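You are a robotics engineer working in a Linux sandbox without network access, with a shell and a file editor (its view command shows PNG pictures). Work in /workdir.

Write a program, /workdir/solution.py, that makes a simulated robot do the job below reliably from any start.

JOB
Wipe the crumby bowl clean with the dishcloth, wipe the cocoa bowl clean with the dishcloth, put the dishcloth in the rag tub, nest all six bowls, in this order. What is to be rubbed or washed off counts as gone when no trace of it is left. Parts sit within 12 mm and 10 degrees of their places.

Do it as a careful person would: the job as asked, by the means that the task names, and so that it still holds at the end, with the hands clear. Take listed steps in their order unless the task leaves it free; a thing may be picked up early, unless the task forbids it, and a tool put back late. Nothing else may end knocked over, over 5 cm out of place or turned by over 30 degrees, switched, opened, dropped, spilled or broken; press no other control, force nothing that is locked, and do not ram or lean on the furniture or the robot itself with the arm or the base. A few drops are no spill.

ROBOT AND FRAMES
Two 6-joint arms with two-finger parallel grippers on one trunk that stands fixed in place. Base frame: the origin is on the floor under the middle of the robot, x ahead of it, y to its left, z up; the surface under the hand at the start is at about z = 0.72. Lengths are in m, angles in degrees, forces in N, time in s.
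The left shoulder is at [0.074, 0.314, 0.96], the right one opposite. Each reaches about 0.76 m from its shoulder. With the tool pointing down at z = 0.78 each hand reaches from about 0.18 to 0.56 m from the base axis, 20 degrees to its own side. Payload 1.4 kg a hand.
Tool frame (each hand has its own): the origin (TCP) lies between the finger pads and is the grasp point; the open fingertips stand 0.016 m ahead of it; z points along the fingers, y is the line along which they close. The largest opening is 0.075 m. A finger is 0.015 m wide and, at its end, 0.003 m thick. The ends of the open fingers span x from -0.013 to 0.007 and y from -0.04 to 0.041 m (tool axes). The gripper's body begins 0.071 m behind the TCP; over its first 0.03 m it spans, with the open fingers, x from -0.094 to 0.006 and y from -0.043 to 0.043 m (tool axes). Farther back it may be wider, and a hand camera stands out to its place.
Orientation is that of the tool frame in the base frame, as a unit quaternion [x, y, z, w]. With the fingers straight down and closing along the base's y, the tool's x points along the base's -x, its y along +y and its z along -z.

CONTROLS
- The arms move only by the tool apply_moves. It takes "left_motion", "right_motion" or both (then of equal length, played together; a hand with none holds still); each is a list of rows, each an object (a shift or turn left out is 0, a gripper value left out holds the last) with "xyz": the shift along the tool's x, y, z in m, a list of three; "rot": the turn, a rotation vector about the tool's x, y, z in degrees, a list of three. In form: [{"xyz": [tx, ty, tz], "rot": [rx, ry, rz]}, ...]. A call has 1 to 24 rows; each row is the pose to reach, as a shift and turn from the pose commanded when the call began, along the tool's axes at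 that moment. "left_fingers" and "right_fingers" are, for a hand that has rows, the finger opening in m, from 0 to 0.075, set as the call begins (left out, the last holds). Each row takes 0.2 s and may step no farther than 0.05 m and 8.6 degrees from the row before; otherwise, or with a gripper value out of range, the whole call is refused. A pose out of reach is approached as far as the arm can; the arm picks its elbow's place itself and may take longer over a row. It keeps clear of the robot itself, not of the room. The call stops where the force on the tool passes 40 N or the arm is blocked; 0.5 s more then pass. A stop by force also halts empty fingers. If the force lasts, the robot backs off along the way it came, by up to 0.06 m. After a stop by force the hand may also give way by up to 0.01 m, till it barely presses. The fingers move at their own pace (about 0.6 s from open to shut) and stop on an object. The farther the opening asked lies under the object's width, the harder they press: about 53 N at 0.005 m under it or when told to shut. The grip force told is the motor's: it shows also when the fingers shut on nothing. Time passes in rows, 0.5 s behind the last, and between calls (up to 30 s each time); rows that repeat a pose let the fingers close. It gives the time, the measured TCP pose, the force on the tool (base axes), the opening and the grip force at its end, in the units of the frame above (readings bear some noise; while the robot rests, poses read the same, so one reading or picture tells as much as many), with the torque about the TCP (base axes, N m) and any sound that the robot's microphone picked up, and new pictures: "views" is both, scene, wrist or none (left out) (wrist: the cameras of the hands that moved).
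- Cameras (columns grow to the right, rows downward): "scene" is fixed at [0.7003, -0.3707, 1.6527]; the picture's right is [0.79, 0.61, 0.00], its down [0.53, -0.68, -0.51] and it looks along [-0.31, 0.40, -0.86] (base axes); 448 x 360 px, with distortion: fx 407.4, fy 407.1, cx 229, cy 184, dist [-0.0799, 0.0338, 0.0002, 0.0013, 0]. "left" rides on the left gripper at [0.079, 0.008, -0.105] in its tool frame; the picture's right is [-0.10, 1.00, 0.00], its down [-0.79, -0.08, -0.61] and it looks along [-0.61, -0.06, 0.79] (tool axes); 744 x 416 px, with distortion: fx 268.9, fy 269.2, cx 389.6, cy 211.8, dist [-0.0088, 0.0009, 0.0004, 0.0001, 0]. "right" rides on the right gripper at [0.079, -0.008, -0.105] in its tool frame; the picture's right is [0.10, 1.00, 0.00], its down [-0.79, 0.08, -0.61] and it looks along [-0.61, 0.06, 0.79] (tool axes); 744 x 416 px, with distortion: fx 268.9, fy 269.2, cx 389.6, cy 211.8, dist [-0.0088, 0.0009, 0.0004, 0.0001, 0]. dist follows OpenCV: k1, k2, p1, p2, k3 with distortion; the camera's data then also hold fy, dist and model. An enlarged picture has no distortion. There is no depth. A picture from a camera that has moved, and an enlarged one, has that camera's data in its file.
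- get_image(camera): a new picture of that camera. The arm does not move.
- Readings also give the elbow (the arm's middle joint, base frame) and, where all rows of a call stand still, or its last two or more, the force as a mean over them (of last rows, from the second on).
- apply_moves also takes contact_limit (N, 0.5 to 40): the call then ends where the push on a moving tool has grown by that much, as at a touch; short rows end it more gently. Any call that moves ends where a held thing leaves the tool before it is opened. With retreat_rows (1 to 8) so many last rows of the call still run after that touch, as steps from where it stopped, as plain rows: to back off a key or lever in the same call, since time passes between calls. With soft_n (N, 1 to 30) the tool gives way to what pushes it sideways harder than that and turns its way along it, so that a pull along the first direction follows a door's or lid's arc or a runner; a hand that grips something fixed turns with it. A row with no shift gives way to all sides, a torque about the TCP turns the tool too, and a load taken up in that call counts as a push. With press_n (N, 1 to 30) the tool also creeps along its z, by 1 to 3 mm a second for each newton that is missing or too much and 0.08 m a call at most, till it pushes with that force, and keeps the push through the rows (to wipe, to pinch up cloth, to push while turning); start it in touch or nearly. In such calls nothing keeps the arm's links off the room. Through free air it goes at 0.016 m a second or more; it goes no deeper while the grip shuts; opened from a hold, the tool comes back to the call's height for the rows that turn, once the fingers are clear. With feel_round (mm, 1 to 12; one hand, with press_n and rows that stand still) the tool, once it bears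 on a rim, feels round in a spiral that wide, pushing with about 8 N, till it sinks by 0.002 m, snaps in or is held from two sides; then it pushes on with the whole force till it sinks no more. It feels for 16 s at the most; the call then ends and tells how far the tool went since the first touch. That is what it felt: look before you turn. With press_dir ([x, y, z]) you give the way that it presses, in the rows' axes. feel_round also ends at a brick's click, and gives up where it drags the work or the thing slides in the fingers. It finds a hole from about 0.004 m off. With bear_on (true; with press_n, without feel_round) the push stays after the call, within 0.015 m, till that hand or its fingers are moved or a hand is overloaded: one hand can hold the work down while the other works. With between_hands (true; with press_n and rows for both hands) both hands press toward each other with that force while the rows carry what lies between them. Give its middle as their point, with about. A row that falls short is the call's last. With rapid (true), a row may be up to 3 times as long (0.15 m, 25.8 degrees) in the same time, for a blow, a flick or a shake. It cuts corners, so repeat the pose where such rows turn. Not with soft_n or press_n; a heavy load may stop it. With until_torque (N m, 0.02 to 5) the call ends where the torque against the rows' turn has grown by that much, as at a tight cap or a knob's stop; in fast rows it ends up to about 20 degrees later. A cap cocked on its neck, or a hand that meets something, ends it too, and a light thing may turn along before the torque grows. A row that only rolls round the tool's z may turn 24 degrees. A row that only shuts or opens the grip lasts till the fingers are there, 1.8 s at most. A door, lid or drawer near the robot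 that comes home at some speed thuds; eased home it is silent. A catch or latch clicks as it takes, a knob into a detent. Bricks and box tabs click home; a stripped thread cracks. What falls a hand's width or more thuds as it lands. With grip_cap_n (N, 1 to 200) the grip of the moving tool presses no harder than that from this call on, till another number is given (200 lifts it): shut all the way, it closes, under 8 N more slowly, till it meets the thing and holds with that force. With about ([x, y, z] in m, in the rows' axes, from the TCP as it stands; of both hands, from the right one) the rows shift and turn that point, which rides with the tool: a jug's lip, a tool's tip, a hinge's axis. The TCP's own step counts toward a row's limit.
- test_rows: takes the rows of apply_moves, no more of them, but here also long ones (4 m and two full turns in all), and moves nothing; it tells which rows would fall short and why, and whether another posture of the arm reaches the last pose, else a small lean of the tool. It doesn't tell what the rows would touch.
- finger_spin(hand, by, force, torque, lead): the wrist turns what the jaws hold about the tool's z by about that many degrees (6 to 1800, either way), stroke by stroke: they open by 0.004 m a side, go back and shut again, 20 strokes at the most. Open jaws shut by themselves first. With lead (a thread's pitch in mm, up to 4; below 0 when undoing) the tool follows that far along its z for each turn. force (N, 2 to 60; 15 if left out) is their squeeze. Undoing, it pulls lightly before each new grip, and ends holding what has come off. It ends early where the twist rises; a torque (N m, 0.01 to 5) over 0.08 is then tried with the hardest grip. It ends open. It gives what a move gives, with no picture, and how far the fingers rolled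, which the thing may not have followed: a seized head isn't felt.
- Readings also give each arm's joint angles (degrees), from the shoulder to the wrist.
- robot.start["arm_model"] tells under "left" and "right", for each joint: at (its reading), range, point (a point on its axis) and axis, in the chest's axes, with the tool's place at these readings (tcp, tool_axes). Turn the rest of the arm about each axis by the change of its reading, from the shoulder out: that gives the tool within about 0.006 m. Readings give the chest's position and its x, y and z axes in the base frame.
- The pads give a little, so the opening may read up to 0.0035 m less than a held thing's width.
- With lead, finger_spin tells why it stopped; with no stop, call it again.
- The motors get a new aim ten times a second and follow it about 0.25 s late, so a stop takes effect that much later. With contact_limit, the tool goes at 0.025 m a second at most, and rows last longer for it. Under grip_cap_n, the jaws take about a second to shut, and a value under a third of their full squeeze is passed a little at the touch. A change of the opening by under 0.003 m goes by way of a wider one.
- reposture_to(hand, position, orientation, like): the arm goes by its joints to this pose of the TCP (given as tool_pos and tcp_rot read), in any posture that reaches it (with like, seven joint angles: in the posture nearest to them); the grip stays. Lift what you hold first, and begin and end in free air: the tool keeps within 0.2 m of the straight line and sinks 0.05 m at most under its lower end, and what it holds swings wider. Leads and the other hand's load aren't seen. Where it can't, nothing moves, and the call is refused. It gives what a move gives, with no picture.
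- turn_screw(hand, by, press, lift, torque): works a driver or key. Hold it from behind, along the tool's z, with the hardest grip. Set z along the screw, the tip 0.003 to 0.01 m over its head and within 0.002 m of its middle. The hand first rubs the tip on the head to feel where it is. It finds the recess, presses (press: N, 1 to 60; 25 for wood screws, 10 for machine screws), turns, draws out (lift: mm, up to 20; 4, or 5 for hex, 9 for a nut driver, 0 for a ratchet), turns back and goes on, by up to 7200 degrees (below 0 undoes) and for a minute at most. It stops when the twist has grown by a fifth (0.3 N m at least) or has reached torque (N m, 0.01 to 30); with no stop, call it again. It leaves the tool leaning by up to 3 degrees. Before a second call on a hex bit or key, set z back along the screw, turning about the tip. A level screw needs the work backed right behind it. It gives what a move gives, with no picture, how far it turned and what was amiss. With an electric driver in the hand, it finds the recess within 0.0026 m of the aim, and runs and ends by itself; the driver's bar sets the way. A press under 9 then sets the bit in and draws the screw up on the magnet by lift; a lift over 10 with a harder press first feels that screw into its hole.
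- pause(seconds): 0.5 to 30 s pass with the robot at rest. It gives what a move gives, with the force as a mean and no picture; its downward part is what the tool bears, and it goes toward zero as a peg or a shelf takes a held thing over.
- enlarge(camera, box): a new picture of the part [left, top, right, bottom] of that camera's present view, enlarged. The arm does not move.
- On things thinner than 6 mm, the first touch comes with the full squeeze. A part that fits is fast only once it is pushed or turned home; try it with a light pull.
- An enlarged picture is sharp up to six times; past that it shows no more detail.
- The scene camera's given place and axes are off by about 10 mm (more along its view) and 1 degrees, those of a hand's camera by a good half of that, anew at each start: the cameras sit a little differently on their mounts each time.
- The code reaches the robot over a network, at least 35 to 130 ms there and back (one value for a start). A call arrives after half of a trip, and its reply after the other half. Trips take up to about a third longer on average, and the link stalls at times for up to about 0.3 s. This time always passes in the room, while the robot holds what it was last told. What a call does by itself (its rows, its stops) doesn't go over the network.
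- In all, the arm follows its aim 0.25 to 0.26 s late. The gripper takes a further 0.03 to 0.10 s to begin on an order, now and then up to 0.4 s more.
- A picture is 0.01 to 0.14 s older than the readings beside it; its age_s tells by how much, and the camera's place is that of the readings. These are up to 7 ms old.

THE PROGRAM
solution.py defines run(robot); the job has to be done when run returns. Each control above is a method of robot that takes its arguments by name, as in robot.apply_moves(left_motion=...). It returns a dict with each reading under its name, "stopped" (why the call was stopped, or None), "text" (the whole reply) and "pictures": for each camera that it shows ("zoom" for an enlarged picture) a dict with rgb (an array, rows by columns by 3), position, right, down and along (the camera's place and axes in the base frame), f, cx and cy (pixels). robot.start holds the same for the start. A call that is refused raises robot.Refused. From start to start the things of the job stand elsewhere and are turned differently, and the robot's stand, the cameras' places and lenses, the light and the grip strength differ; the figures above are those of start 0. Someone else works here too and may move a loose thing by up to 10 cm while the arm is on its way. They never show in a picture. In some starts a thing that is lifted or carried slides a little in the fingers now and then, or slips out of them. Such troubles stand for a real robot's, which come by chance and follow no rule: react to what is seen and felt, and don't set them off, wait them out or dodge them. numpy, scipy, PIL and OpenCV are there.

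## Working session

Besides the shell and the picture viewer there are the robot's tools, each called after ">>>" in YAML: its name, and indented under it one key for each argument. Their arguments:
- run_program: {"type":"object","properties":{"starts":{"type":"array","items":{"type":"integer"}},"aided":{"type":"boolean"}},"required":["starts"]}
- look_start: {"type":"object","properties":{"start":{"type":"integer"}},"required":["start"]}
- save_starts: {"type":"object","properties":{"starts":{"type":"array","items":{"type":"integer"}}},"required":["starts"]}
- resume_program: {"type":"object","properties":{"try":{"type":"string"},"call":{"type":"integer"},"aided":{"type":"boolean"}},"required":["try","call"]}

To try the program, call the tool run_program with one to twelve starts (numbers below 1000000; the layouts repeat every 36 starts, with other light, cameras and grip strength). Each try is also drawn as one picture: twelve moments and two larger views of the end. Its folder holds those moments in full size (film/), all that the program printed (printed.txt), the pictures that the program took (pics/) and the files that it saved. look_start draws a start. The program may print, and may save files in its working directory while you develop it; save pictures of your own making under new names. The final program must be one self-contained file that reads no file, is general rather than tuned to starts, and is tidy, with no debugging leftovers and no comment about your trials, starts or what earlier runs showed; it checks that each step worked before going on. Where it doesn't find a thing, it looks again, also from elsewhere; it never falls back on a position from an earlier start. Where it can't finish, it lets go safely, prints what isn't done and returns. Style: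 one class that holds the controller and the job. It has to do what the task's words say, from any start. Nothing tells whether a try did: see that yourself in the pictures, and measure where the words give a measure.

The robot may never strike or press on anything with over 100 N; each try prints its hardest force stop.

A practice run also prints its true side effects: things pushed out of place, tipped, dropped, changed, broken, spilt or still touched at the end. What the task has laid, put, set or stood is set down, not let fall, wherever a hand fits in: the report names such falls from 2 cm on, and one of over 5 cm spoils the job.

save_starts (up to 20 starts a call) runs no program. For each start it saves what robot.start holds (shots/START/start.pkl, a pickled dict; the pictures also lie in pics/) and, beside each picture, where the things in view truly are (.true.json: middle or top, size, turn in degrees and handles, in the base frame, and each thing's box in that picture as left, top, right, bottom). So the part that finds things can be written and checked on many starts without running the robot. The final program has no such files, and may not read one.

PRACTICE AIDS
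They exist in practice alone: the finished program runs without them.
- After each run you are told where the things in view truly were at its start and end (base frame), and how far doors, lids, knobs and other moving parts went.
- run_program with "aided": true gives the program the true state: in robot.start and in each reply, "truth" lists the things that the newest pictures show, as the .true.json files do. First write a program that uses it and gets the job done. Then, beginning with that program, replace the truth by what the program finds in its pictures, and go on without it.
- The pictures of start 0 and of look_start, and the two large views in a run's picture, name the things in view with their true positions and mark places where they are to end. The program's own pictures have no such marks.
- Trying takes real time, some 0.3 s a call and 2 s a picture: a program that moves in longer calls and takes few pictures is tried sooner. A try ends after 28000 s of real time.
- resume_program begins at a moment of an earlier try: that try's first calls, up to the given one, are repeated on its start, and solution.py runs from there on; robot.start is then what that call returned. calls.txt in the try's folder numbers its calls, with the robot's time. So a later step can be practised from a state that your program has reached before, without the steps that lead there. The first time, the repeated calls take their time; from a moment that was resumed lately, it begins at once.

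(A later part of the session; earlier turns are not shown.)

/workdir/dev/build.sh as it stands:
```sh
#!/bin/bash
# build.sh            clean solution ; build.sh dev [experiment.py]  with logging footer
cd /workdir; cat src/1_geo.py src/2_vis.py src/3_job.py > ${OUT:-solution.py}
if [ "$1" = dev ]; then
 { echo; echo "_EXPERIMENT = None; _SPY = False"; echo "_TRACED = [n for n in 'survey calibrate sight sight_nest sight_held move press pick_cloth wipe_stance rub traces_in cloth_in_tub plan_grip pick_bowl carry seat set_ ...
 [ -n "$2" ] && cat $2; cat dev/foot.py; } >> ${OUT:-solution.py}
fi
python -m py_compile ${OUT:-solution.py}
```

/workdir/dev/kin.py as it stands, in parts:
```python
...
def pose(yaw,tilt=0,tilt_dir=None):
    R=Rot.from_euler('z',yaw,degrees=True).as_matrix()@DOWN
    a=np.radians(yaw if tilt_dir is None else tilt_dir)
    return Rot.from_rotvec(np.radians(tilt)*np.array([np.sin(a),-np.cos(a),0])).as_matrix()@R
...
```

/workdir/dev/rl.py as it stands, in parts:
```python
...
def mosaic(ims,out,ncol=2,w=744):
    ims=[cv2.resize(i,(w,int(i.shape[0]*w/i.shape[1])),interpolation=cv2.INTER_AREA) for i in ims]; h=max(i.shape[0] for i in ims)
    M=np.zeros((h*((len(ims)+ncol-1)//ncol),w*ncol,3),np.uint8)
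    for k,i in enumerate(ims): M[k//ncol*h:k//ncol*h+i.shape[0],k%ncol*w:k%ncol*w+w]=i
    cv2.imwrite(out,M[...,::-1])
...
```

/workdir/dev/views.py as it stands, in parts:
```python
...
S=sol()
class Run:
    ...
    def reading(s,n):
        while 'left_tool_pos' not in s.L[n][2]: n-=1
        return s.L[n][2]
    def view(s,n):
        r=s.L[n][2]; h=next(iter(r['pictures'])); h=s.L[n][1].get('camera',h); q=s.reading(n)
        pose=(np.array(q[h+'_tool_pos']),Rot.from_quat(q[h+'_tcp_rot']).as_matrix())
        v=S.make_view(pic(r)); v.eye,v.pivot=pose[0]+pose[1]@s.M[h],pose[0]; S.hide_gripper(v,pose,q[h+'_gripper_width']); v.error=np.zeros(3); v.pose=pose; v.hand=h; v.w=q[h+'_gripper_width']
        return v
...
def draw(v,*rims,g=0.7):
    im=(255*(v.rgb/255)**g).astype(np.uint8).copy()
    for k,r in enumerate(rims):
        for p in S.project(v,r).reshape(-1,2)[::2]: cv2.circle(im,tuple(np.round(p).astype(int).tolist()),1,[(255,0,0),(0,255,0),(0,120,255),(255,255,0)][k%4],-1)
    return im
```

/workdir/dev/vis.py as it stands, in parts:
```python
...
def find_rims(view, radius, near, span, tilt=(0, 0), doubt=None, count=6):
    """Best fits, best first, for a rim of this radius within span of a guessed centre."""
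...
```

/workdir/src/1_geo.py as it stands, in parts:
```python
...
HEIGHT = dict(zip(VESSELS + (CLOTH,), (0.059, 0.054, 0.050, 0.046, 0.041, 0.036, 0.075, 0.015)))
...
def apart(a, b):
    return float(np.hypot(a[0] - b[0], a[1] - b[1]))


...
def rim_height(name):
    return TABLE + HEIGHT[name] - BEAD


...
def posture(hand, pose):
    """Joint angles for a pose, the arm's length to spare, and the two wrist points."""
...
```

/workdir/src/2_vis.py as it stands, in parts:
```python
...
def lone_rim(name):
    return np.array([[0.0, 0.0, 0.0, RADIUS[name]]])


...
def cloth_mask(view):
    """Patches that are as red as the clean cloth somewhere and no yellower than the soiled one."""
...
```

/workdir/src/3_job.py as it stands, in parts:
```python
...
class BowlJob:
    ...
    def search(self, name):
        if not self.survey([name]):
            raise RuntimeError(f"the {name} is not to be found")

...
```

>>> run_program:
  starts: [218]
  aided: true

```text
start 218: the program ran to its end; ended at 191 s after 99 calls; force stops 0; side effects: none; picture: runs/029_start218/film.png
truly, at the start (base frame, m): dishcloth middle [0.415, -0.398, 0.725]; crumby bowl middle [0.563, -0.01, 0.75], turned -90.0 degrees; cocoa bowl middle [0.421, -0.231, 0.747], turned -93.0 degrees; rag tub top [0.736, -0.295, 0.724], turned -72.0 degrees; prep bowl middle [0.445, 0.186, 0.745], turned -93.0 degrees; prep bowl middle [0.8, 0.214, 0.743], turned -128.0 degrees; prep bowl middle [0.442, 0.38, 0.74], turned -35.0 degrees; prep bowl middle [0.379, 0.024, 0.738], turned -81.0 degrees
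truly, at the end (base frame, m): dishcloth middle [0.556, -0.426, 0.729]; crumby bowl middle [0.568, -0.022, 0.75], turned -55.0 degrees; cocoa bowl middle [0.421, -0.231, 0.747], turned -93.0 degrees; rag tub top [0.736, -0.295, 0.724], turned -72.0 degrees; prep bowl middle [0.445, 0.186, 0.745], turned -93.0 degrees; prep bowl middle [0.8, 0.214, 0.743], turned -128.0 degrees; prep bowl middle [0.442, 0.38, 0.74], turned -35.0 degrees; prep bowl middle [0.379, 0.024, 0.738], turned -81.0 degrees
truly, parts that move: pastry box lid flap turns from 90 (shut) to 0 (open) degrees: 0 at the start, 0 to 0 on the way, 0 at the end; pastry box left lid wing turns from 90 (shut) to 0 (open) degrees: 0 at the start, 0 to 0 on the way, 0 at the end; pastry box lid turns from 90 (shut) to 0 (open) degrees: 0 at the start, 0 to 0 on the way, 0 at the end; pastry box right lid wing turns from 90 (shut) to 0 (open) degrees: 0 at the start, 0 to 0 on the way, 0 at the end
Stopped: the rag tub is out of reach.
Not done, or not seen to be done: put the dishcloth in the rag tub; nest the bowls.
```

```bash
cd /workdir && dev/build.sh && cmp solution.py dev/solution_026.py && echo restored; grep -n -B8 -A6 '!!\|SOUND' runs/029_start218/dbg.txt | cut -c1-190 | head -70; diff <(cut -d' ' -f1,4 runs/029_start218/calls.txt) <(cut -d' ' -f1,4 runs/027_start218/calls.txt) | head -5
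```

```text
restored
31,34c31,34
< 31 apply_moves
< 32 get_image
< 33 apply_moves
< 34 get_image
```

```bash
cd /workdir; cut -c1-200 runs/029_start218/dbg.txt | grep -v " move " | tail -32; echo; tail -14 runs/029_start218/dbg.txt | cut -c1-160
```

```text
44-45 t80 press right 11 -> True [0.4217, -0.4007, 0.7372] F[0.2, 0.3, 9.2] w0.0595 
45-46 t86 press right 9 -> True [0.4233, -0.3978, 0.7356] F[-0.8, 0.2, 12.2] w0.0068 
21-47 t87 pick_cloth right -> None 
47-47 t87 wipe_stance right crumby bowl -> (-1.034, 0.349) 
49-49 t91 sight crumby bowl -> fit[563.4, -0.7, 783.6] tilt[-2.1, 4.8] s0.76 v0.43 err[0.4, 9.3, 6.1] E4,-3.6,3.4
51-51 t92 sight crumby bowl -> fit[564.6, -1.5, 784.7] tilt[-1.6, 4.3] s0.75 v0.39 err[1.6, 8.5, 7.2] E4,-3.6,3.4
52-53 t94 press right 5 -> True [0.5646, 0.0008, 0.7537] F[-6.5, -3.2, 3.1] w0.0023 
53-54 t100 press right 5 -> True [0.5774, 0.0185, 0.7515] F[-7.6, -2.8, 7.1] w0.0023 
54-55 t105 press right 5 -> True [0.5619, -0.0217, 0.7492] F[-4.9, -4.6, 8.9] w0.0023 
49-57 t108 rub right crumby bowl -> True 
59-59 t110 sight crumby bowl -> fit[575.8, -24.7, 785.4] tilt[-3.8, 3.2] s0.92 v0.39 err[7.8, -2.7, 7.9] E4,-3.6,3.4
63-63 t118 sight crumby bowl -> None  E4,-3.6,3.4
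67-67 t127 sight crumby bowl -> fit[566.8, -39.3, 787.7] tilt[0.0, 4.5] s0.71 v0.62 err[-1.2, -17.3, 10.2] E5,-1.6,4.2
57-68 t127 traces_in crumby bowl 0 -> ([], True) 
21-68 t127 wipe crumby bowl -> True 
68-68 t127 wipe_stance right cocoa bowl -> (0.175, 0.000) 
71-71 t133 sight cocoa bowl -> fit[420.9, -226.0, 770.5] tilt[0.4, 2.8] s0.79 v0.61 err[-0.1, 5.0, -1.5] E2,-2.0,3.2
73-73 t134 sight cocoa bowl -> fit[419.6, -224.9, 770.6] tilt[0.7, 3.7] s0.83 v0.57 err[-1.4, 6.1, -1.4] E1,-0.9,3.4
74-75 t137 press right 5 -> True [0.4219, -0.2217, 0.7451] F[-1.6, -0.6, 2.9] w0.0022 
75-76 t142 press right 5 -> True [0.4222, -0.2165, 0.7417] F[-4.5, -0.6, 9.4] w0.0022 
76-77 t148 press right 5 -> True [0.4174, -0.2365, 0.7415] F[-3.3, -2.3, 8.1] w0.0022 
71-78 t149 rub right cocoa bowl -> True 
80-80 t153 sight cocoa bowl -> fit[429.7, -235.4, 778.4] tilt[-0.4, 2.0] s1.00 v0.41 err[8.7, -4.4, 6.4] E1,-0.9,3.4
84-84 t161 sight cocoa bowl -> fit[414.6, -218.9, 785.8] tilt[0.8, 4.5] s0.95 v0.48 err[-6.4, 12.1, 13.8] E1,-0.9,3.4
88-88 t169 sight cocoa bowl -> fit[411.0, -252.5, 786.5] tilt[3.0, 4.7] s0.79 v0.68 err[-10.0, -21.5, 14.5] E9,0.2,4.4
78-89 t169 traces_in cocoa bowl 0 -> ([], True) 
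68-89 t169 wipe cocoa bowl -> True 
92-92 t176 sight rag tub -> fit[758.4, -296.2, 801.0] tilt[-1.6, 6.2] s1.04 v0.43 err[22.4, -1.2, 7.5] E1,-0.9,3.4
94-94 t180 sight rag tub -> fit[868.0, -273.5, 804.3] tilt[-3.5, -0.8] s0.48 v0.51 err[132.0, 21.5, 10.8] E1,-0.9,3.4
96-97 t186 let_go right 0.050 -> None TRUE [0.568, -0.022] 
94-98 t188 put_aside right -> None 
cpu 15

78-89 t169 traces_in cocoa bowl 0 -> ([], True) 
68-89 t169 wipe cocoa bowl -> True 
89-90 t173 move left -> True err[-2.1, 2.0, -4.6] z0.9754 w0.0751 
90-91 t176 move right -> True err[-1.6, -3.0, -7.8] z0.8587 w0.0021 
92-92 t176 sight rag tub -> fit[758.4, -296.2, 801.0] tilt[-1.6, 6.2] s1.04 v0.43 err[22.4, -1.2, 7.5] E1,-0.9,3.4
92-93 t180 move right -> True err[3.2, 1.0, 8.9] z0.8754 w0.0021 
94-94 t180 sight rag tub -> fit[868.0, -273.5, 804.3] tilt[-3.5, -0.8] s0.48 v0.51 err[132.0, 21.5, 10.8] E1,-0.9,3.4
94-95 t183 move right -> True err[1.6, 2.2, 3.1] z0.8731 w0.0021 
95-96 t185 move right -> True err[-5.6, -2.4, -0.7] z0.7473 w0.0021 
96-97 t186 let_go right 0.050 -> None TRUE [0.568, -0.022] 
97-98 t188 move right -> True err[-0.2, -1.4, 0.1] z0.8501 w0.0503 
94-98 t188 put_aside right -> None 
98-99 t191 move right -> True err[-2.9, -1.5, 1.9] z0.9819 w0.0503 
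cpu 15
```

View /workdir/runs/029_start218/film.png

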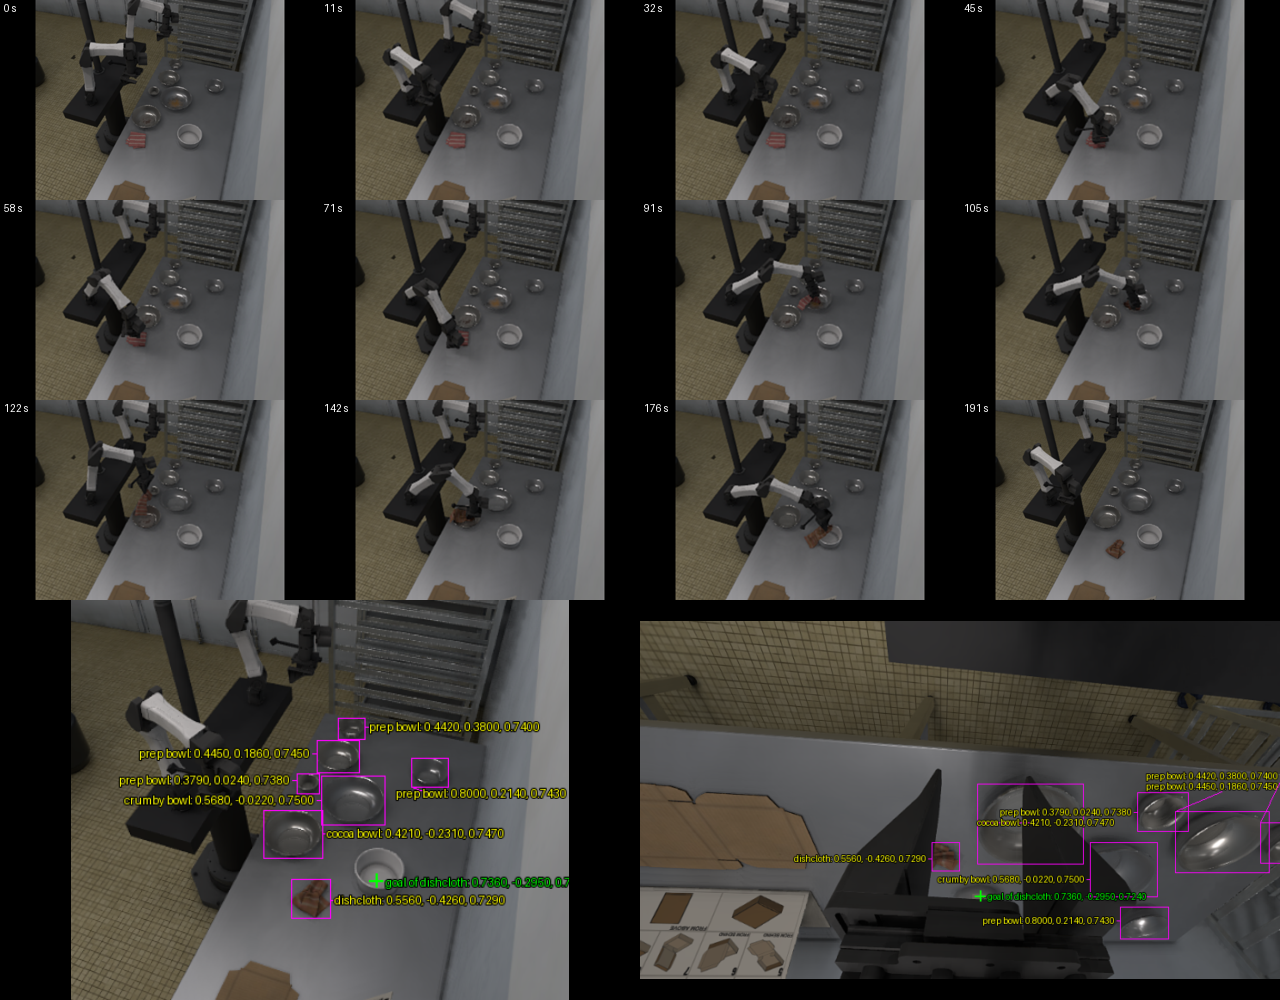

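```bash
cd /workdir && cut -c1-170 runs/029_start218/dbg.txt | grep -v "sight [a-z]* bowl\|sight rag\|prep bowl" | sed -n '/^21-/,/pick_cloth/p' | head -40; OMP_NUM_THREADS=1 python dev/rl.py 029_start218 2 23 41 92 94
```

```text
21-21 t36 wipe_stance right crumby bowl -> (-1.034, 0.349) 
19-21 t36 bring_within_reach crumby bowl -> None 
21-21 t36 wipe_stance right cocoa bowl -> (-1.396, 0.000) 
21-21 t36 bring_within_reach cocoa bowl -> None 
21-22 t40 move right -> True err[5.5, -4.9, 1.7] z0.8971 w0.0602 
23-23 t40 sight_cloth -> cloth[ 0.415 -0.423] a0.0117 w1.00 
23-24 t44 move right -> True err[-8.0, 3.3, -4.1] z0.8359 w0.0602 
25-25 t44 sight_cloth -> cloth[ 0.411 -0.418] a0.0112 w0.90 
25-26 t45 move right -> True err[0.6, 1.5, 5.4] z0.7617 w0.0602 
26-27 t48 press right 7 -> True [0.4138, -0.4191, 0.7412] F[-1.6, 0.5, 7.5] w0.0597 
27-28 t50 press right 5 -> True [0.4177, -0.4209, 0.7389] F[-1.1, 1.1, 7.5] w0.0 
29-30 t53 move right -> True err[-5.6, -0.2, -12.1] z0.8579 w0.0299 
30-31 t54 move right -> True err[0.5, -1.2, 0.3] z0.8957 w0.0598 
32-32 t54 sight_cloth -> cloth[ 0.404 -0.411] a0.0114 w0.96 
32-33 t58 move right -> True err[0.2, 3.3, 3.2] z0.8432 w0.0598 
34-34 t58 sight_cloth -> cloth[ 0.41  -0.407] a0.0113 w0.96 
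34-35 t59 move right -> True err[0.0, -0.5, -1.3] z0.755 w0.0598 
35-36 t62 press right 9 -> True [0.4073, -0.4098, 0.737] F[-2.9, 1.1, 12.2] w0.0598 
36-37 t65 press right 7 -> True [0.4078, -0.4077, 0.736] F[-1.5, -0.2, 10.7] w0.0022 
38-39 t72 move right -> True err[-6.0, 1.1, -11.9] z0.8581 w0.0305 
39-40 t73 move right -> True err[1.6, 3.6, 1.6] z0.897 w0.0605 
41-41 t73 sight_cloth -> cloth[ 0.422 -0.403] a0.0114 w1.00 
41-42 t75 move right -> True err[-1.2, 1.6, -3.2] z0.8368 w0.0605 
43-43 t75 sight_cloth -> cloth[ 0.422 -0.4  ] a0.0113 w0.96 
43-44 t76 move right -> True err[-0.3, 0.7, 1.1] z0.7574 w0.0605 
44-45 t80 press right 11 -> True [0.4217, -0.4007, 0.7372] F[0.2, 0.3, 9.2] w0.0595 
45-46 t86 press right 9 -> True [0.4233, -0.3978, 0.7356] F[-0.8, 0.2, 12.2] w0.0068 
46-47 t87 move right -> True err[-1.9, 0.8, -13.5] z0.8565 w0.0065 
21-47 t87 pick_cloth right -> None 
21-68 t127 wipe crumby bowl -> True 
68-68 t127 wipe_stance right cocoa bowl -> (0.175, 0.000) 
68-69 t131 move left -> True err[-2.4, 0.8, 2.0] z0.982 w0.0751 
69-70 t133 move right -> True err[-1.5, -1.6, -10.5] z0.8405 w0.0022 
71-72 t134 move right -> True err[-3.0, -0.7, -1.7] z0.8043 w0.0022 
73-74 t136 move right -> True err[2.5, 3.0, 5.4] z0.755 w0.0022 
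74-75 t137 press right 5 -> True [0.4219, -0.2217, 0.7451] F[-1.6, -0.6, 2.9] w0.0022 
75-76 t142 press right 5 -> True [0.4222, -0.2165, 0.7417] F[-4.5, -0.6, 9.4] w0.0022 
76-77 t148 press right 5 -> True [0.4174, -0.2365, 0.7415] F[-3.3, -2.3, 8.1] w0.0022 
77-78 t149 move right -> True err[-5.2, 2.5, -9.5] z0.8415 w0.0022 
71-78 t149 rub right cocoa bowl -> True 
```

View /workdir/dev/a.png

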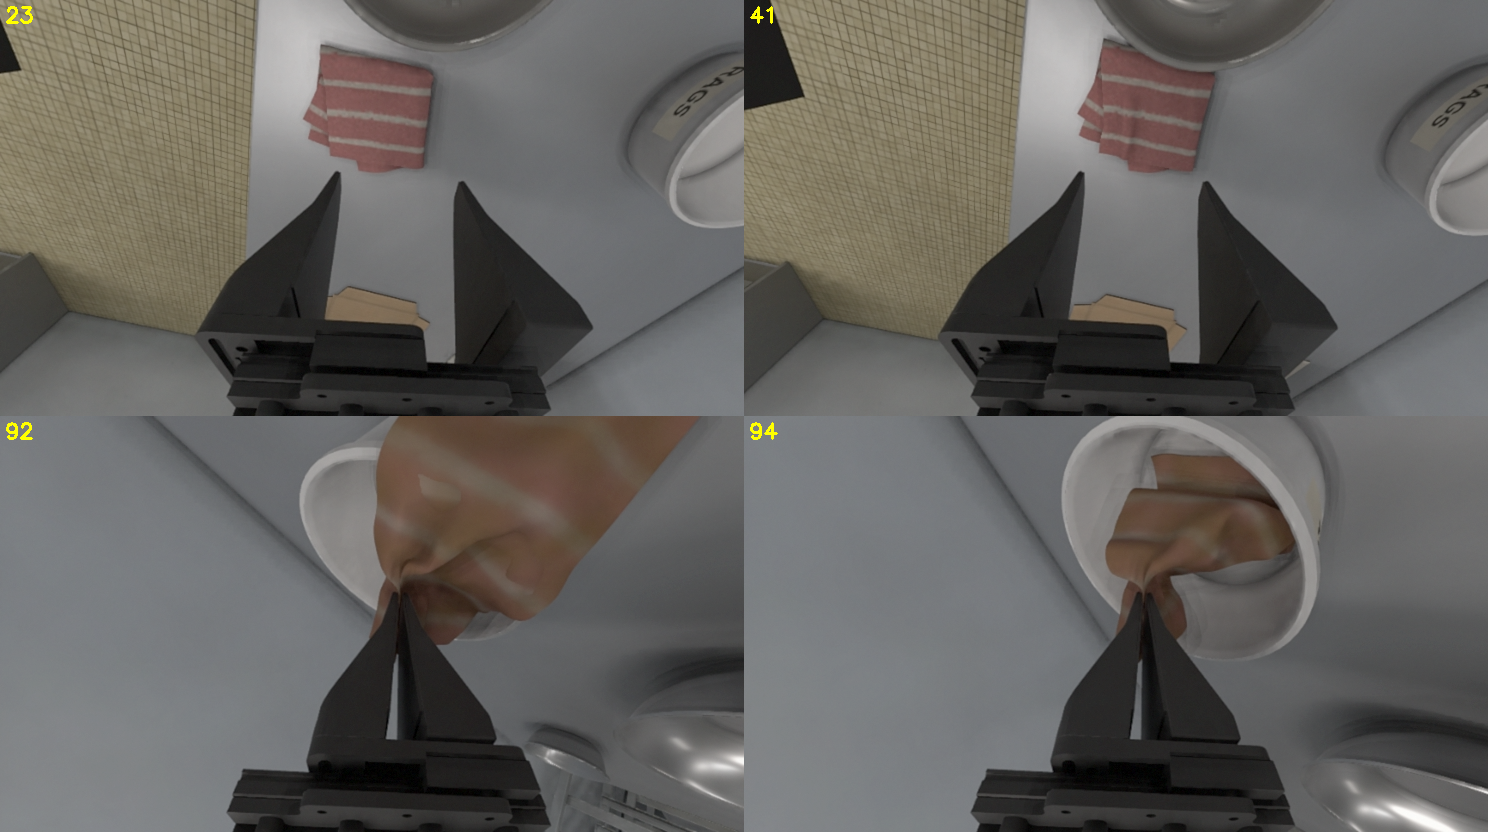

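```bash
cd /workdir && cat dev/rl.py | head -30; grep -n "calibrate\|survey\|sight rag" runs/029_start218/dbg.txt | cut -c1-220; cat dev/t_tub.py | head -20
```

```text
import pickle,glob,json,cv2,numpy as np,sys,os,importlib.util
def load(d):
    L=[]
    files=sorted(f for f in glob.glob(f'runs/{d}/pics/*.png') if '/000_' not in f)
    if not os.path.exists(f'runs/{d}/log.pkl'):
        L=[('start',{},{})]
        for line in open(f'runs/{d}/calls.txt'):
            n=line.split()[3]; r={}
            if n in ('get_image','enlarge'):
                f=files.pop(0); r={'pictures':{f[:-4].split('_')[-1]:dict(json.load(open(f[:-3]+'json')),file=f)}}
            L.append((n,{},r))
        return L
    with open(f'runs/{d}/log.pkl','rb') as f:
        while True:
            try: L.append(pickle.load(f))
            except Exception: break
    for n,k,r in L:
        for c,p in r['pictures'].items(): p['file']=f'runs/{d}/pics/000_{c}.png' if n=='start' else files.pop(0) if files else None
    return L
def pic(r,c=None):
    c=c or next(iter(r['pictures'])); p=r['pictures'][c]; return dict(p,rgb=cv2.imread(p['file'])[...,::-1].copy())
def sol():
    os.system('OUT=/tmp/clean.py dev/build.sh')
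    spec=importlib.util.spec_from_file_location('S','/tmp/clean.py'); S=importlib.util.module_from_spec(spec); spec.loader.exec_module(S); return S
def mosaic(ims,out,ncol=2,w=744):
    ims=[cv2.resize(i,(w,int(i.shape[0]*w/i.shape[1])),interpolation=cv2.INTER_AREA) for i in ims]; h=max(i.shape[0] for i in ims)
    M=np.zeros((h*((len(ims)+ncol-1)//ncol),w*ncol,3),np.uint8)
    for k,i in enumerate(ims): M[k//ncol*h:k//ncol*h+i.shape[0],k%ncol*w:k%ncol*w+w]=i
    cv2.imwrite(out,M[...,::-1])
def label(im,t):
4:5-5 t6 calibrate right -> None [72.879, -11.81, -101.307]
8:10-10 t13 calibrate left -> None [77.518, 8.738, -97.41]
14:0-19 t32 survey -> True lar[-5, -4] dis[12, -7] coc[-3, -6] tin[-9, 1] sma[6, -5] rag[-4, 2] cru[-1, -1] med[-3, -11]
101:92-92 t176 sight rag tub -> fit[758.4, -296.2, 801.0] tilt[-1.6, 6.2] s1.04 v0.43 err[22.4, -1.2, 7.5] E1,-0.9,3.4
103:94-94 t180 sight rag tub -> fit[868.0, -273.5, 804.3] tilt[-3.5, -0.8] s0.48 v0.51 err[132.0, 21.5, 10.8] E1,-0.9,3.4
"""cloth offset in the tub against the release pose"""
import sys,re; sys.path.insert(0,'dev')
from views import *
rows=[]
for run in sys.argv[1:]:
    R=Run(run)
    ln=[l for l in R.dbg if ' let_go ' in l and ' 0.028 ' in l]
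    if not ln: continue
    n=int(ln[-1].split()[0].split('-')[0]); h=ln[-1].split()[3]; r=R.reading(n)
    P=(np.array(r[h+'_tool_pos']),Rot.from_quat(r[h+'_tcp_rot']).as_matrix()); tip=P[0]+.016*P[1][:,2]
    def at(n):
        T={}
        for _,_,r in R.L[:n+1]:
            for t in r.get('truth') or []:
                if 'cloth' in t['name']: T['c']=t
                if 'tub' in t['name']: T['t']=np.array(t.get('top') or t['centre'])
        return T
    a,b=at(n-2),at(n+5); out=S.unit(S.level(b['t']-S.SHOULDER[h])); side=np.cross(S.UP,out); f=lambda v:[v@out*1000,v@side*1000]
    rows.append([int(run.split('start')[1]),np.degrees(np.arccos(-P[1][2,2])),(tip[2]-.72)*1000,*f(tip-a['t']),*f(np.array(b['c']['centre'])-b['t']),*f(b['t']-a['t']),(b['c']['centre'][2]-.72)*1000,np.degrees(np.arctan2(-P[1][:,0]@side,-P[1][:,0]@out))])
np.set_printoptions(precision=0,suppress=True,linewidth=170)
```

```bash
cd /workdir && cat dev/views.py
```

```text
"""calibrated views of a logged run"""
import sys,re; sys.path.insert(0,'dev')
from rl import *
from scipy.spatial.transform import Rotation as Rot
S=sol()
class Run:
    def __init__(s,run):
        s.L=load(run); s.dbg=open(f'runs/{run}/dbg.txt').read().split('\n'); s.M={}
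        for line in s.dbg:
            m=re.match(r'\S+ \S+ calibrate (\w+) -> None (.*)',line)
            if m: s.M[m[1]]=np.array(eval(m[2]))/1000
    def reading(s,n):
        while 'left_tool_pos' not in s.L[n][2]: n-=1
        return s.L[n][2]
    def view(s,n):
        r=s.L[n][2]; h=next(iter(r['pictures'])); h=s.L[n][1].get('camera',h); q=s.reading(n)
        pose=(np.array(q[h+'_tool_pos']),Rot.from_quat(q[h+'_tcp_rot']).as_matrix())
        v=S.make_view(pic(r)); v.eye,v.pivot=pose[0]+pose[1]@s.M[h],pose[0]; S.hide_gripper(v,pose,q[h+'_gripper_width']); v.error=np.zeros(3); v.pose=pose; v.hand=h; v.w=q[h+'_gripper_width']
        return v
    def truth(s,n):
        T={}
        for _,_,r in s.L[:n+1]:
            for t in r.get('truth') or []:
                if 'centre' in t and ('bowl' in t['name'] or 'tub' in t['name']): T[min(S.VESSELS,key=lambda k:abs(2*S.RADIUS[k]-t['size'][0]))]=t
        return T
def draw(v,*rims,g=0.7):
    im=(255*(v.rgb/255)**g).astype(np.uint8).copy()
    for k,r in enumerate(rims):
        for p in S.project(v,r).reshape(-1,2)[::2]: cv2.circle(im,tuple(np.round(p).astype(int).tolist()),1,[(255,0,0),(0,255,0),(0,120,255),(255,255,0)][k%4],-1)
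    return im
```

```bash
cd /workdir && cat > dev/t_218.py <<'E'
import sys; sys.path.insert(0,'dev')
from views import *
R=Run('029_start218'); ims=[]
for n,near in ((92,[.732,-.293]),(94,[.758,-.296])):
    v=R.view(n); v.error=np.array([.001,*np.radians([-.9,3.4])])
    v.clear[cv2.dilate(S.cloth_mask(v),np.ones((7,7)))>0]=0
    print(n,'eye',v.eye.round(3),'tcp',v.pose[0], 'z',v.pose[1][:,2].round(2))
    for span,nr in ((.03,near),(.13,near),(.03,[.745,-.296])):
        fs=S.find_rims(v,S.lone_rim(S.TUB),np.r_[nr,S.rim_height(S.TUB)],span)
        print(span,[(np.round(f.centre*1000).astype(int).tolist(),np.degrees(f.tilt).round(1).tolist(),round(f.score,2),round(f.seen,2)) for f in fs[:3]])
        if span==.03 and nr is near: f0=fs
        if span==.13: f1=fs
    im=draw(v,f0[0].rim,f1[0].rim); im[v.clear==0]//=2; ims.append(im)
mosaic(ims,'dev/a.png')
E
OMP_NUM_THREADS=1 python dev/t_218.py | sed 's/np.float[0-9]*//g'
```

```text
92 eye [ 0.607 -0.357  0.902] tcp [ 0.7082 -0.2967  0.8587] z [ 0.69  0.01 -0.73]
0.03 [([759, -296, 801], [-1.7, 6.0], (1.04), (0.43)), ([786, -298, 792], [-3.5, 4.4], (0.75), (0.47)), ([759, -293, 812], [-1.0, 1.9], (0.62), (0.48))]
0.13 [([752, -295, 806], [-0.7, 5.3], (0.99), (0.44)), ([760, -296, 801], [-1.8, 5.8], (0.94), (0.46)), ([832, -435, 794], [-2.8, 2.0], (0.25), (0.52))]
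0.03 [([759, -296, 801], [-1.5, 6.3], (1.06), (0.43)), ([767, -295, 805], [-2.3, 3.0], (0.79), (0.46)), ([738, -258, 785], [-2.5, 3.2], (0.2), (0.27))]
94 eye [ 0.649 -0.365  0.927] tcp [ 0.7389 -0.2953  0.8754] z [ 0.72  0.01 -0.7 ]
0.03 [([763, -272, 804], [-5.2, 6.6], (0.67), (0.34)), ([764, -300, 789], [2.6, 4.4], (0.11), (0.56)), ([774, -278, 796], [-2.4, 3.5], (0.11), (0.47))]
0.13 [([760, -275, 802], [-7.1, 7.8], (0.69), (0.33)), ([848, -274, 805], [-2.5, 1.3], (0.47), (0.51)), ([867, -284, 795], [-5.6, 1.4], (0.47), (0.53))]
0.03 [([760, -274, 803], [-6.2, 7.8], (0.6), (0.35)), ([776, -268, 786], [-0.2, 3.8], (0.14), (0.36)), ([764, -300, 790], [3.0, 4.4], (0.09), (0.55))]
```

View /workdir/dev/a.png

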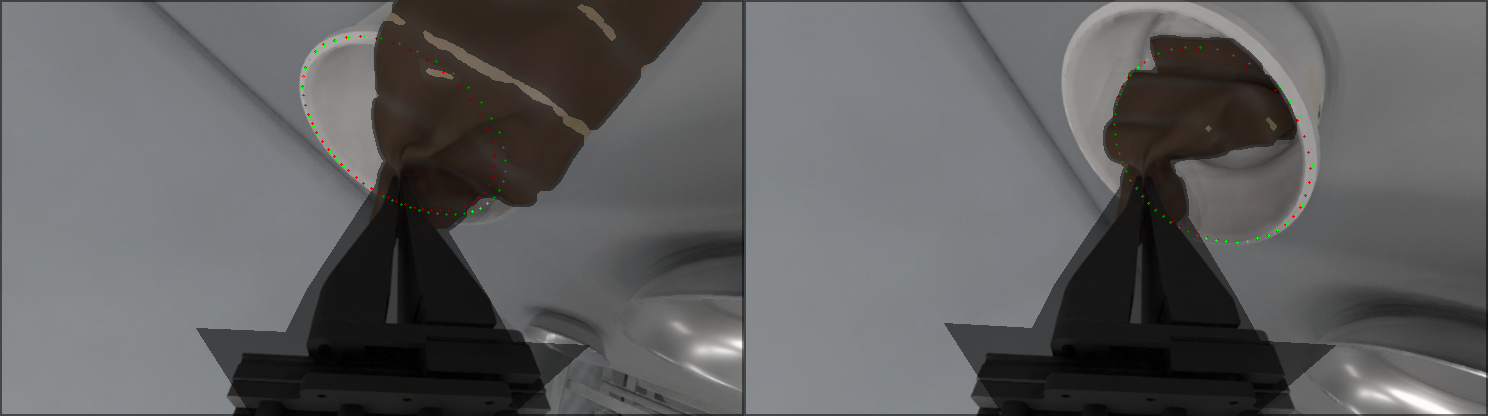

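```bash
cd /workdir && cat >> dev/t_218.py <<'E'
print('---')
for n,near in ((92,[.732,-.293]),(94,[.74,-.296])):
    v=R.view(n); v.error=np.array([.001,*np.radians([-.9,3.4])])
    v.clear[cv2.dilate(S.cloth_mask(v),np.ones((7,7)))>0]=0
    for up,d in ((.005,.007),(.005,.012),(.012,.012),(.02,.012)):
        fs=S.find_rims(v,S.lone_rim(S.TUB),np.r_[near,S.rim_height(S.TUB)+up],.03,(d,.045))
        print(n,up,d,[(np.round(f.centre*1000).astype(int).tolist(),np.degrees(f.tilt).round(1).tolist(),round(f.score,2),round(f.seen,2)) for f in fs[:2]])
E
OMP_NUM_THREADS=1 python dev/t_218.py | sed 's/np.float[0-9]*//g' | sed -n '/---/,$p'
python - <<'E'
import glob,re,numpy as np
rows=[];none=0
for f in sorted(glob.glob('/workdir/runs/0[12]*/dbg.txt')):
    if f.split('/')[3][:3]<'016': continue
    L=open(f).read().split('\n')
    a=[i for i,l in enumerate(L) if ' wipe cocoa' in l]; b=[i for i,l in enumerate(L) if ' let_go ' in l and '0.028' in l.split('->')[0]]
    if not a or not b: continue
    for l in L[a[0]:b[0]]:
        if 'sight rag' in l:
            m=re.search(r'fit(\[.*?\]) tilt(\[.*?\]) s(\S+) v(\S+)(?: err(\[.*?\]))? +E(-?\d+)',l)
            if not m: none+=1; print(f,l[:60]); continue
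            c=eval(m[1]); rows.append([c[0],np.hypot(c[0]-60,c[1]+300),c[2]-793,c[2]-793-int(m[6]),float(m[3]),float(m[4]),eval(m[2])[1]])
r=np.array(rows); np.set_printoptions(precision=2,suppress=True)
print(len(r),none); print(np.percentile(r,[0,5,25,50,75,95,100],axis=0))
print(np.polyfit(r[:,1],r[:,3],1), np.polyfit(r[:,6],r[:,3],1))
E
ls runs/*/pics -d | wc -l; for d in runs/0[12]*/pics; do n=$(ls $d | wc -l); [ $n -gt 20 ] && echo -n "${d:5:12} "; done
```

```text
---
92 0.005 0.007 [([752, -294, 806], [-0.5, 5.5], (1.03), (0.44)), ([740, -292, 816], [0.7, 3.2], (0.92), (0.49))]
92 0.005 0.012 [([752, -294, 807], [-0.7, 5.0], (1.07), (0.43)), ([740, -292, 816], [0.8, 3.3], (1.02), (0.49))]
92 0.012 0.012 [([740, -292, 817], [0.9, 3.2], (1.04), (0.5)), ([763, -265, 793], [-1.3, 3.2], (0.28), (0.42))]
92 0.02 0.012 [([740, -292, 816], [0.8, 3.4], (1.07), (0.49)), ([740, -292, 816], [1.0, 3.4], (1.06), (0.5))]
94 0.005 0.007 [([762, -270, 804], [-4.3, 6.9], (0.68), (0.34)), ([768, -279, 806], [0.3, 5.1], (0.12), (0.57))]
94 0.005 0.012 [([762, -277, 813], [-3.3, 4.9], (0.5), (0.47)), ([770, -283, 811], [0.3, 2.3], (0.12), (0.59))]
94 0.012 0.012 [([759, -278, 818], [-2.0, 6.4], (0.56), (0.48)), ([761, -278, 817], [-2.7, 5.1], (0.56), (0.48))]
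94 0.02 0.012 [([758, -280, 815], [-4.1, 8.2], (0.53), (0.48)), ([757, -282, 815], [-5.0, 8.0], (0.5), (0.5))]
/workdir/runs/017_start74/dbg.txt 63-63 t126 sight rag tub -> None  E1,0.1,3.5
/workdir/runs/020_start121/dbg.txt 84-84 t217 sight rag tub -> None  E4,-2.2,4.0
/workdir/runs/021_start146/dbg.txt 73-73 t172 sight rag tub -> None  E2,0.6,4.2
144 3
[[486.2  434.46 -18.7  -11.7    0.49   0.37  -7.3 ]
 [494.57 446.31  -3.59   2.25   0.76   0.44  -4.49]
 [553.02 495.54   3.     4.2    0.93   0.57  -1.82]
 [617.7  572.33   5.     5.3    0.98   0.65  -0.1 ]
 [679.45 620.51   8.47   6.32   1.03   0.77   2.1 ]
 [742.28 682.33  16.66  12.32   1.07   0.84   4.48]
 [784.5  724.69  21.4   17.5    1.11   1.    11.9 ]]
[ 0.01 -2.48] [0.69 5.57]
25
027_start212 027_start213 027_start214 027_start215 027_start216 027_start217 027_start218 027_start219 027_start220 027_start221 027_start222 027_start223 028_start224 028_start225 028_start226 028_start227 028_start228 028_start229 028_start230 028_start231 028_start232 028_start233 028_start234 028_start235 029_start218 
```

```bash
cd /workdir && cat > dev/t_218.py <<'E'
import sys,time; sys.path.insert(0,'dev')
from views import *
R=Run('029_start218'); ims=[]
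for n,near in ((92,[.732,-.293]),(94,[.758,-.296]),(94,[.74,-.296])):
    v=R.view(n); v.error=np.array([.001,*np.radians([-.9,3.4])])
    v.clear[cv2.dilate(S.cloth_mask(v),np.ones((7,7)))>0]=0
    for up,d,tl in ((.03,.012,None),(.02,.012,(3,3)),(.02,.012,(6,3)),(.01,.012,(6,3)),(.03,.012,(3,0))):
        e=None if tl is None else np.array([.001,*np.radians(tl)])
        fs=S.find_rims(v,S.lone_rim(S.TUB),np.r_[near,S.rim_height(S.TUB)+up],.03,(d,.045),e)
        print(n,up,d,tl,[(np.round(f.centre*1000).astype(int).tolist(),np.degrees(f.tilt).round(1).tolist(),round(f.score,2),round(f.seen,2)) for f in fs[:1]])
        if up==.02 and tl==(3,3): ims.append(draw(v,fs[0].rim))
mosaic(ims[::2],'dev/a.png')
for n in (92,94): print(R.reading(n)['right_joint angles'],R.reading(n)['right_force'], R.L[n][2]['pictures']['right'].get('age_s'))
E
OMP_NUM_THREADS=1 python dev/t_218.py | sed 's/np.float[0-9]*//g'
```

```text
92 0.03 0.012 None [([740, -292, 816], [0.7, 3.3], (1.05), (0.5))]
92 0.02 0.012 (3, 3) [([740, -292, 817], [0.9, 3.2], (1.06), (0.49))]
92 0.02 0.012 (6, 3) [([742, -292, 815], [0.4, 3.4], (0.92), (0.49))]
92 0.01 0.012 (6, 3) [([741, -292, 816], [0.6, 3.3], (0.91), (0.5))]
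92 0.03 0.012 (3, 0) [([740, -292, 817], [0.8, 3.4], (1.01), (0.5))]
94 0.03 0.012 None [([753, -294, 838], [1.1, 6.9], (1.0), (0.63))]
94 0.02 0.012 (3, 3) [([761, -277, 819], [-0.4, 5.3], (0.48), (0.5))]
94 0.02 0.012 (6, 3) [([754, -293, 839], [2.0, 6.4], (0.7), (0.69))]
94 0.01 0.012 (6, 3) [([762, -271, 815], [5.6, 3.6], (0.26), (0.55))]
94 0.03 0.012 (3, 0) [([755, -293, 839], [2.7, 5.5], (0.58), (0.71))]
94 0.03 0.012 None [([753, -294, 838], [1.1, 6.9], (1.0), (0.63))]
94 0.02 0.012 (3, 3) [([760, -278, 818], [-1.5, 6.1], (0.47), (0.5))]
94 0.02 0.012 (6, 3) [([761, -277, 817], [-0.8, 4.4], (0.38), (0.51))]
94 0.01 0.012 (6, 3) [([762, -271, 815], [5.6, 3.6], (0.27), (0.54))]
94 0.03 0.012 (3, 0) [([757, -293, 838], [3.8, 1.4], (0.49), (0.66))]
[3.4, 62.9, 0.0, 46.6, 26.9, 91.8, -42.1] [-14.4, -1.9, -1.0] 0.026
[4.2, 73.2, 0.0, 25.4, 35.9, 92.8, -57.3] [0.3, 0.3, -0.2] 0.031
```

```bash
cd /workdir; cat > dev/t_rise.py <<'E'
import sys; sys.path.insert(0,'dev')
from views import *
rows=[];far=[]
for f in sorted(glob.glob('runs/0[12]*/dbg.txt')):
    run=f.split('/')[1]
    if run[:3]<'016' or not os.path.exists(f'runs/{run}/log.pkl'): continue
    R=Run(run); last={}
    for l in R.dbg:
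        m=re.match(r'(\d+)-\d+ t\d+ sight (.*?) -> fit(\[.*?\]) tilt(\[.*?\]) s(\S+) v(\S+)(?: err(\[.*?\]))? +E(-?\d+)',l)
        if not m: continue
        n=int(m[1]); name=m[2]; c=np.array(eval(m[3])); h=R.L[n][1].get('camera')
        if not h: continue
        q=R.reading(n); P=(np.array(q[h+'_tool_pos']),Rot.from_quat(q[h+'_tcp_rot']).as_matrix())
        rise=c[2]-S.TABLE*1000-S.HEIGHT[name]*1000+2-5*(name==S.TUB)
        err=np.hypot(*eval(m[7])[:2]) if m[7] else -1
        if S.apart(c/1000,P[0])<.13: rows.append([S.posture(h,P).spare*1000,rise,name==S.TUB,float(m[5]),np.hypot(*eval(m[4])),int(run.split('start')[1])])
        if name in last and S.apart(c,last[name])>40: far.append([float(m[5]),float(m[6]),err,S.apart(c,last[name]),int(run.split('start')[1]),n])
        last[name]=c
r=np.array(rows); np.set_printoptions(precision=1,suppress=True,linewidth=150)
for a,b in ((0,5),(5,10),(10,15),(15,25),(25,40),(40,70),(70,400)):
    k=(r[:,0]>=a)&(r[:,0]<b)
    if k.any(): print(a,b,k.sum(),'rise',np.percentile(r[k,1],[0,5,50,95,100]),'sd',r[k,1].std().round(1),'tilt',np.percentile(r[k,4],[50,95,100]))
print(r[(r[:,2]==1)&(r[:,0]<14)][:,[5,0,1,4]].tolist().__repr__()[:0], np.round(r[(r[:,2]==1)&(r[:,0]<14)][:,[5,0,1,4]]).astype(int).tolist())
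f=np.array(far); np.set_printoptions(precision=2); print(len(f)); print(f[np.argsort(f[:,0])][:12])
E
OMP_NUM_THREADS=1 python dev/t_rise.py
```

```text
0 5 1 rise [1.1 1.1 1.1 1.1 1.1] sd 0.0 tilt [0.8 0.8 0.8]
5 10 14 rise [-5.5 -3.1  7.6 13.5 13.5] sd 6.7 tilt [ 2.6  8.6 11.2]
10 15 24 rise [-6.7 -2.3  7.3 17.6 24.1] sd 6.5 tilt [ 2.8  7.9 10.7]
15 25 78 rise [-23.7  -8.6   1.7  13.7  21.1] sd 7.4 tilt [ 2.4  6.1 12.2]
25 40 168 rise [-17.9 -10.9  -0.7   9.7  16.6] sd 5.8 tilt [2.4 6.  8. ]
40 70 217 rise [-14.8 -10.2  -0.1  13.9  15.4] sd 6.4 tilt [2.8 5.8 7.1]
70 400 1089 rise [-16.9  -7.3  -0.2   7.5  16.5] sd 4.5 tilt [2.7 5.8 8.9]
 [[73, 10, 1, 1], [73, 8, 1, 1], [74, 13, 4, 11], [74, 7, 14, 4], [74, 5, 12, 3], [79, 10, 14, 2], [80, 9, 13, 3], [80, 11, 10, 5], [121, 10, 10, 4], [145, 6, 0, 1], [145, 2, 1, 1], [146, 8, 12, 11], [146, 12, 13, 4], [151, 13, 6, 2], [157, 13, 0, 8]]
55
[[  0.48   0.51 133.74 111.93 218.    94.  ]
 [  0.55   0.44  61.41  70.79  80.   114.  ]
 [  0.58   0.75  18.38  46.78 163.    76.  ]
 [  0.63   1.     6.26 208.67  80.    76.  ]
 [  0.63   0.41  50.41  53.85 157.   121.  ]
 [  0.64   1.     4.96  46.46 152.    47.  ]
 [  0.64   0.69   4.46  68.46  81.   135.  ]
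 [  0.66   0.59   3.44  58.42  80.   116.  ]
 [  0.67   0.94   6.36 308.29 168.   235.  ]
 [  0.68   0.81   3.38  49.89 127.   208.  ]
 [  0.71   0.62   6.8   71.4  111.   113.  ]
 [  0.72   0.58   7.89  61.78 159.   186.  ]]
```

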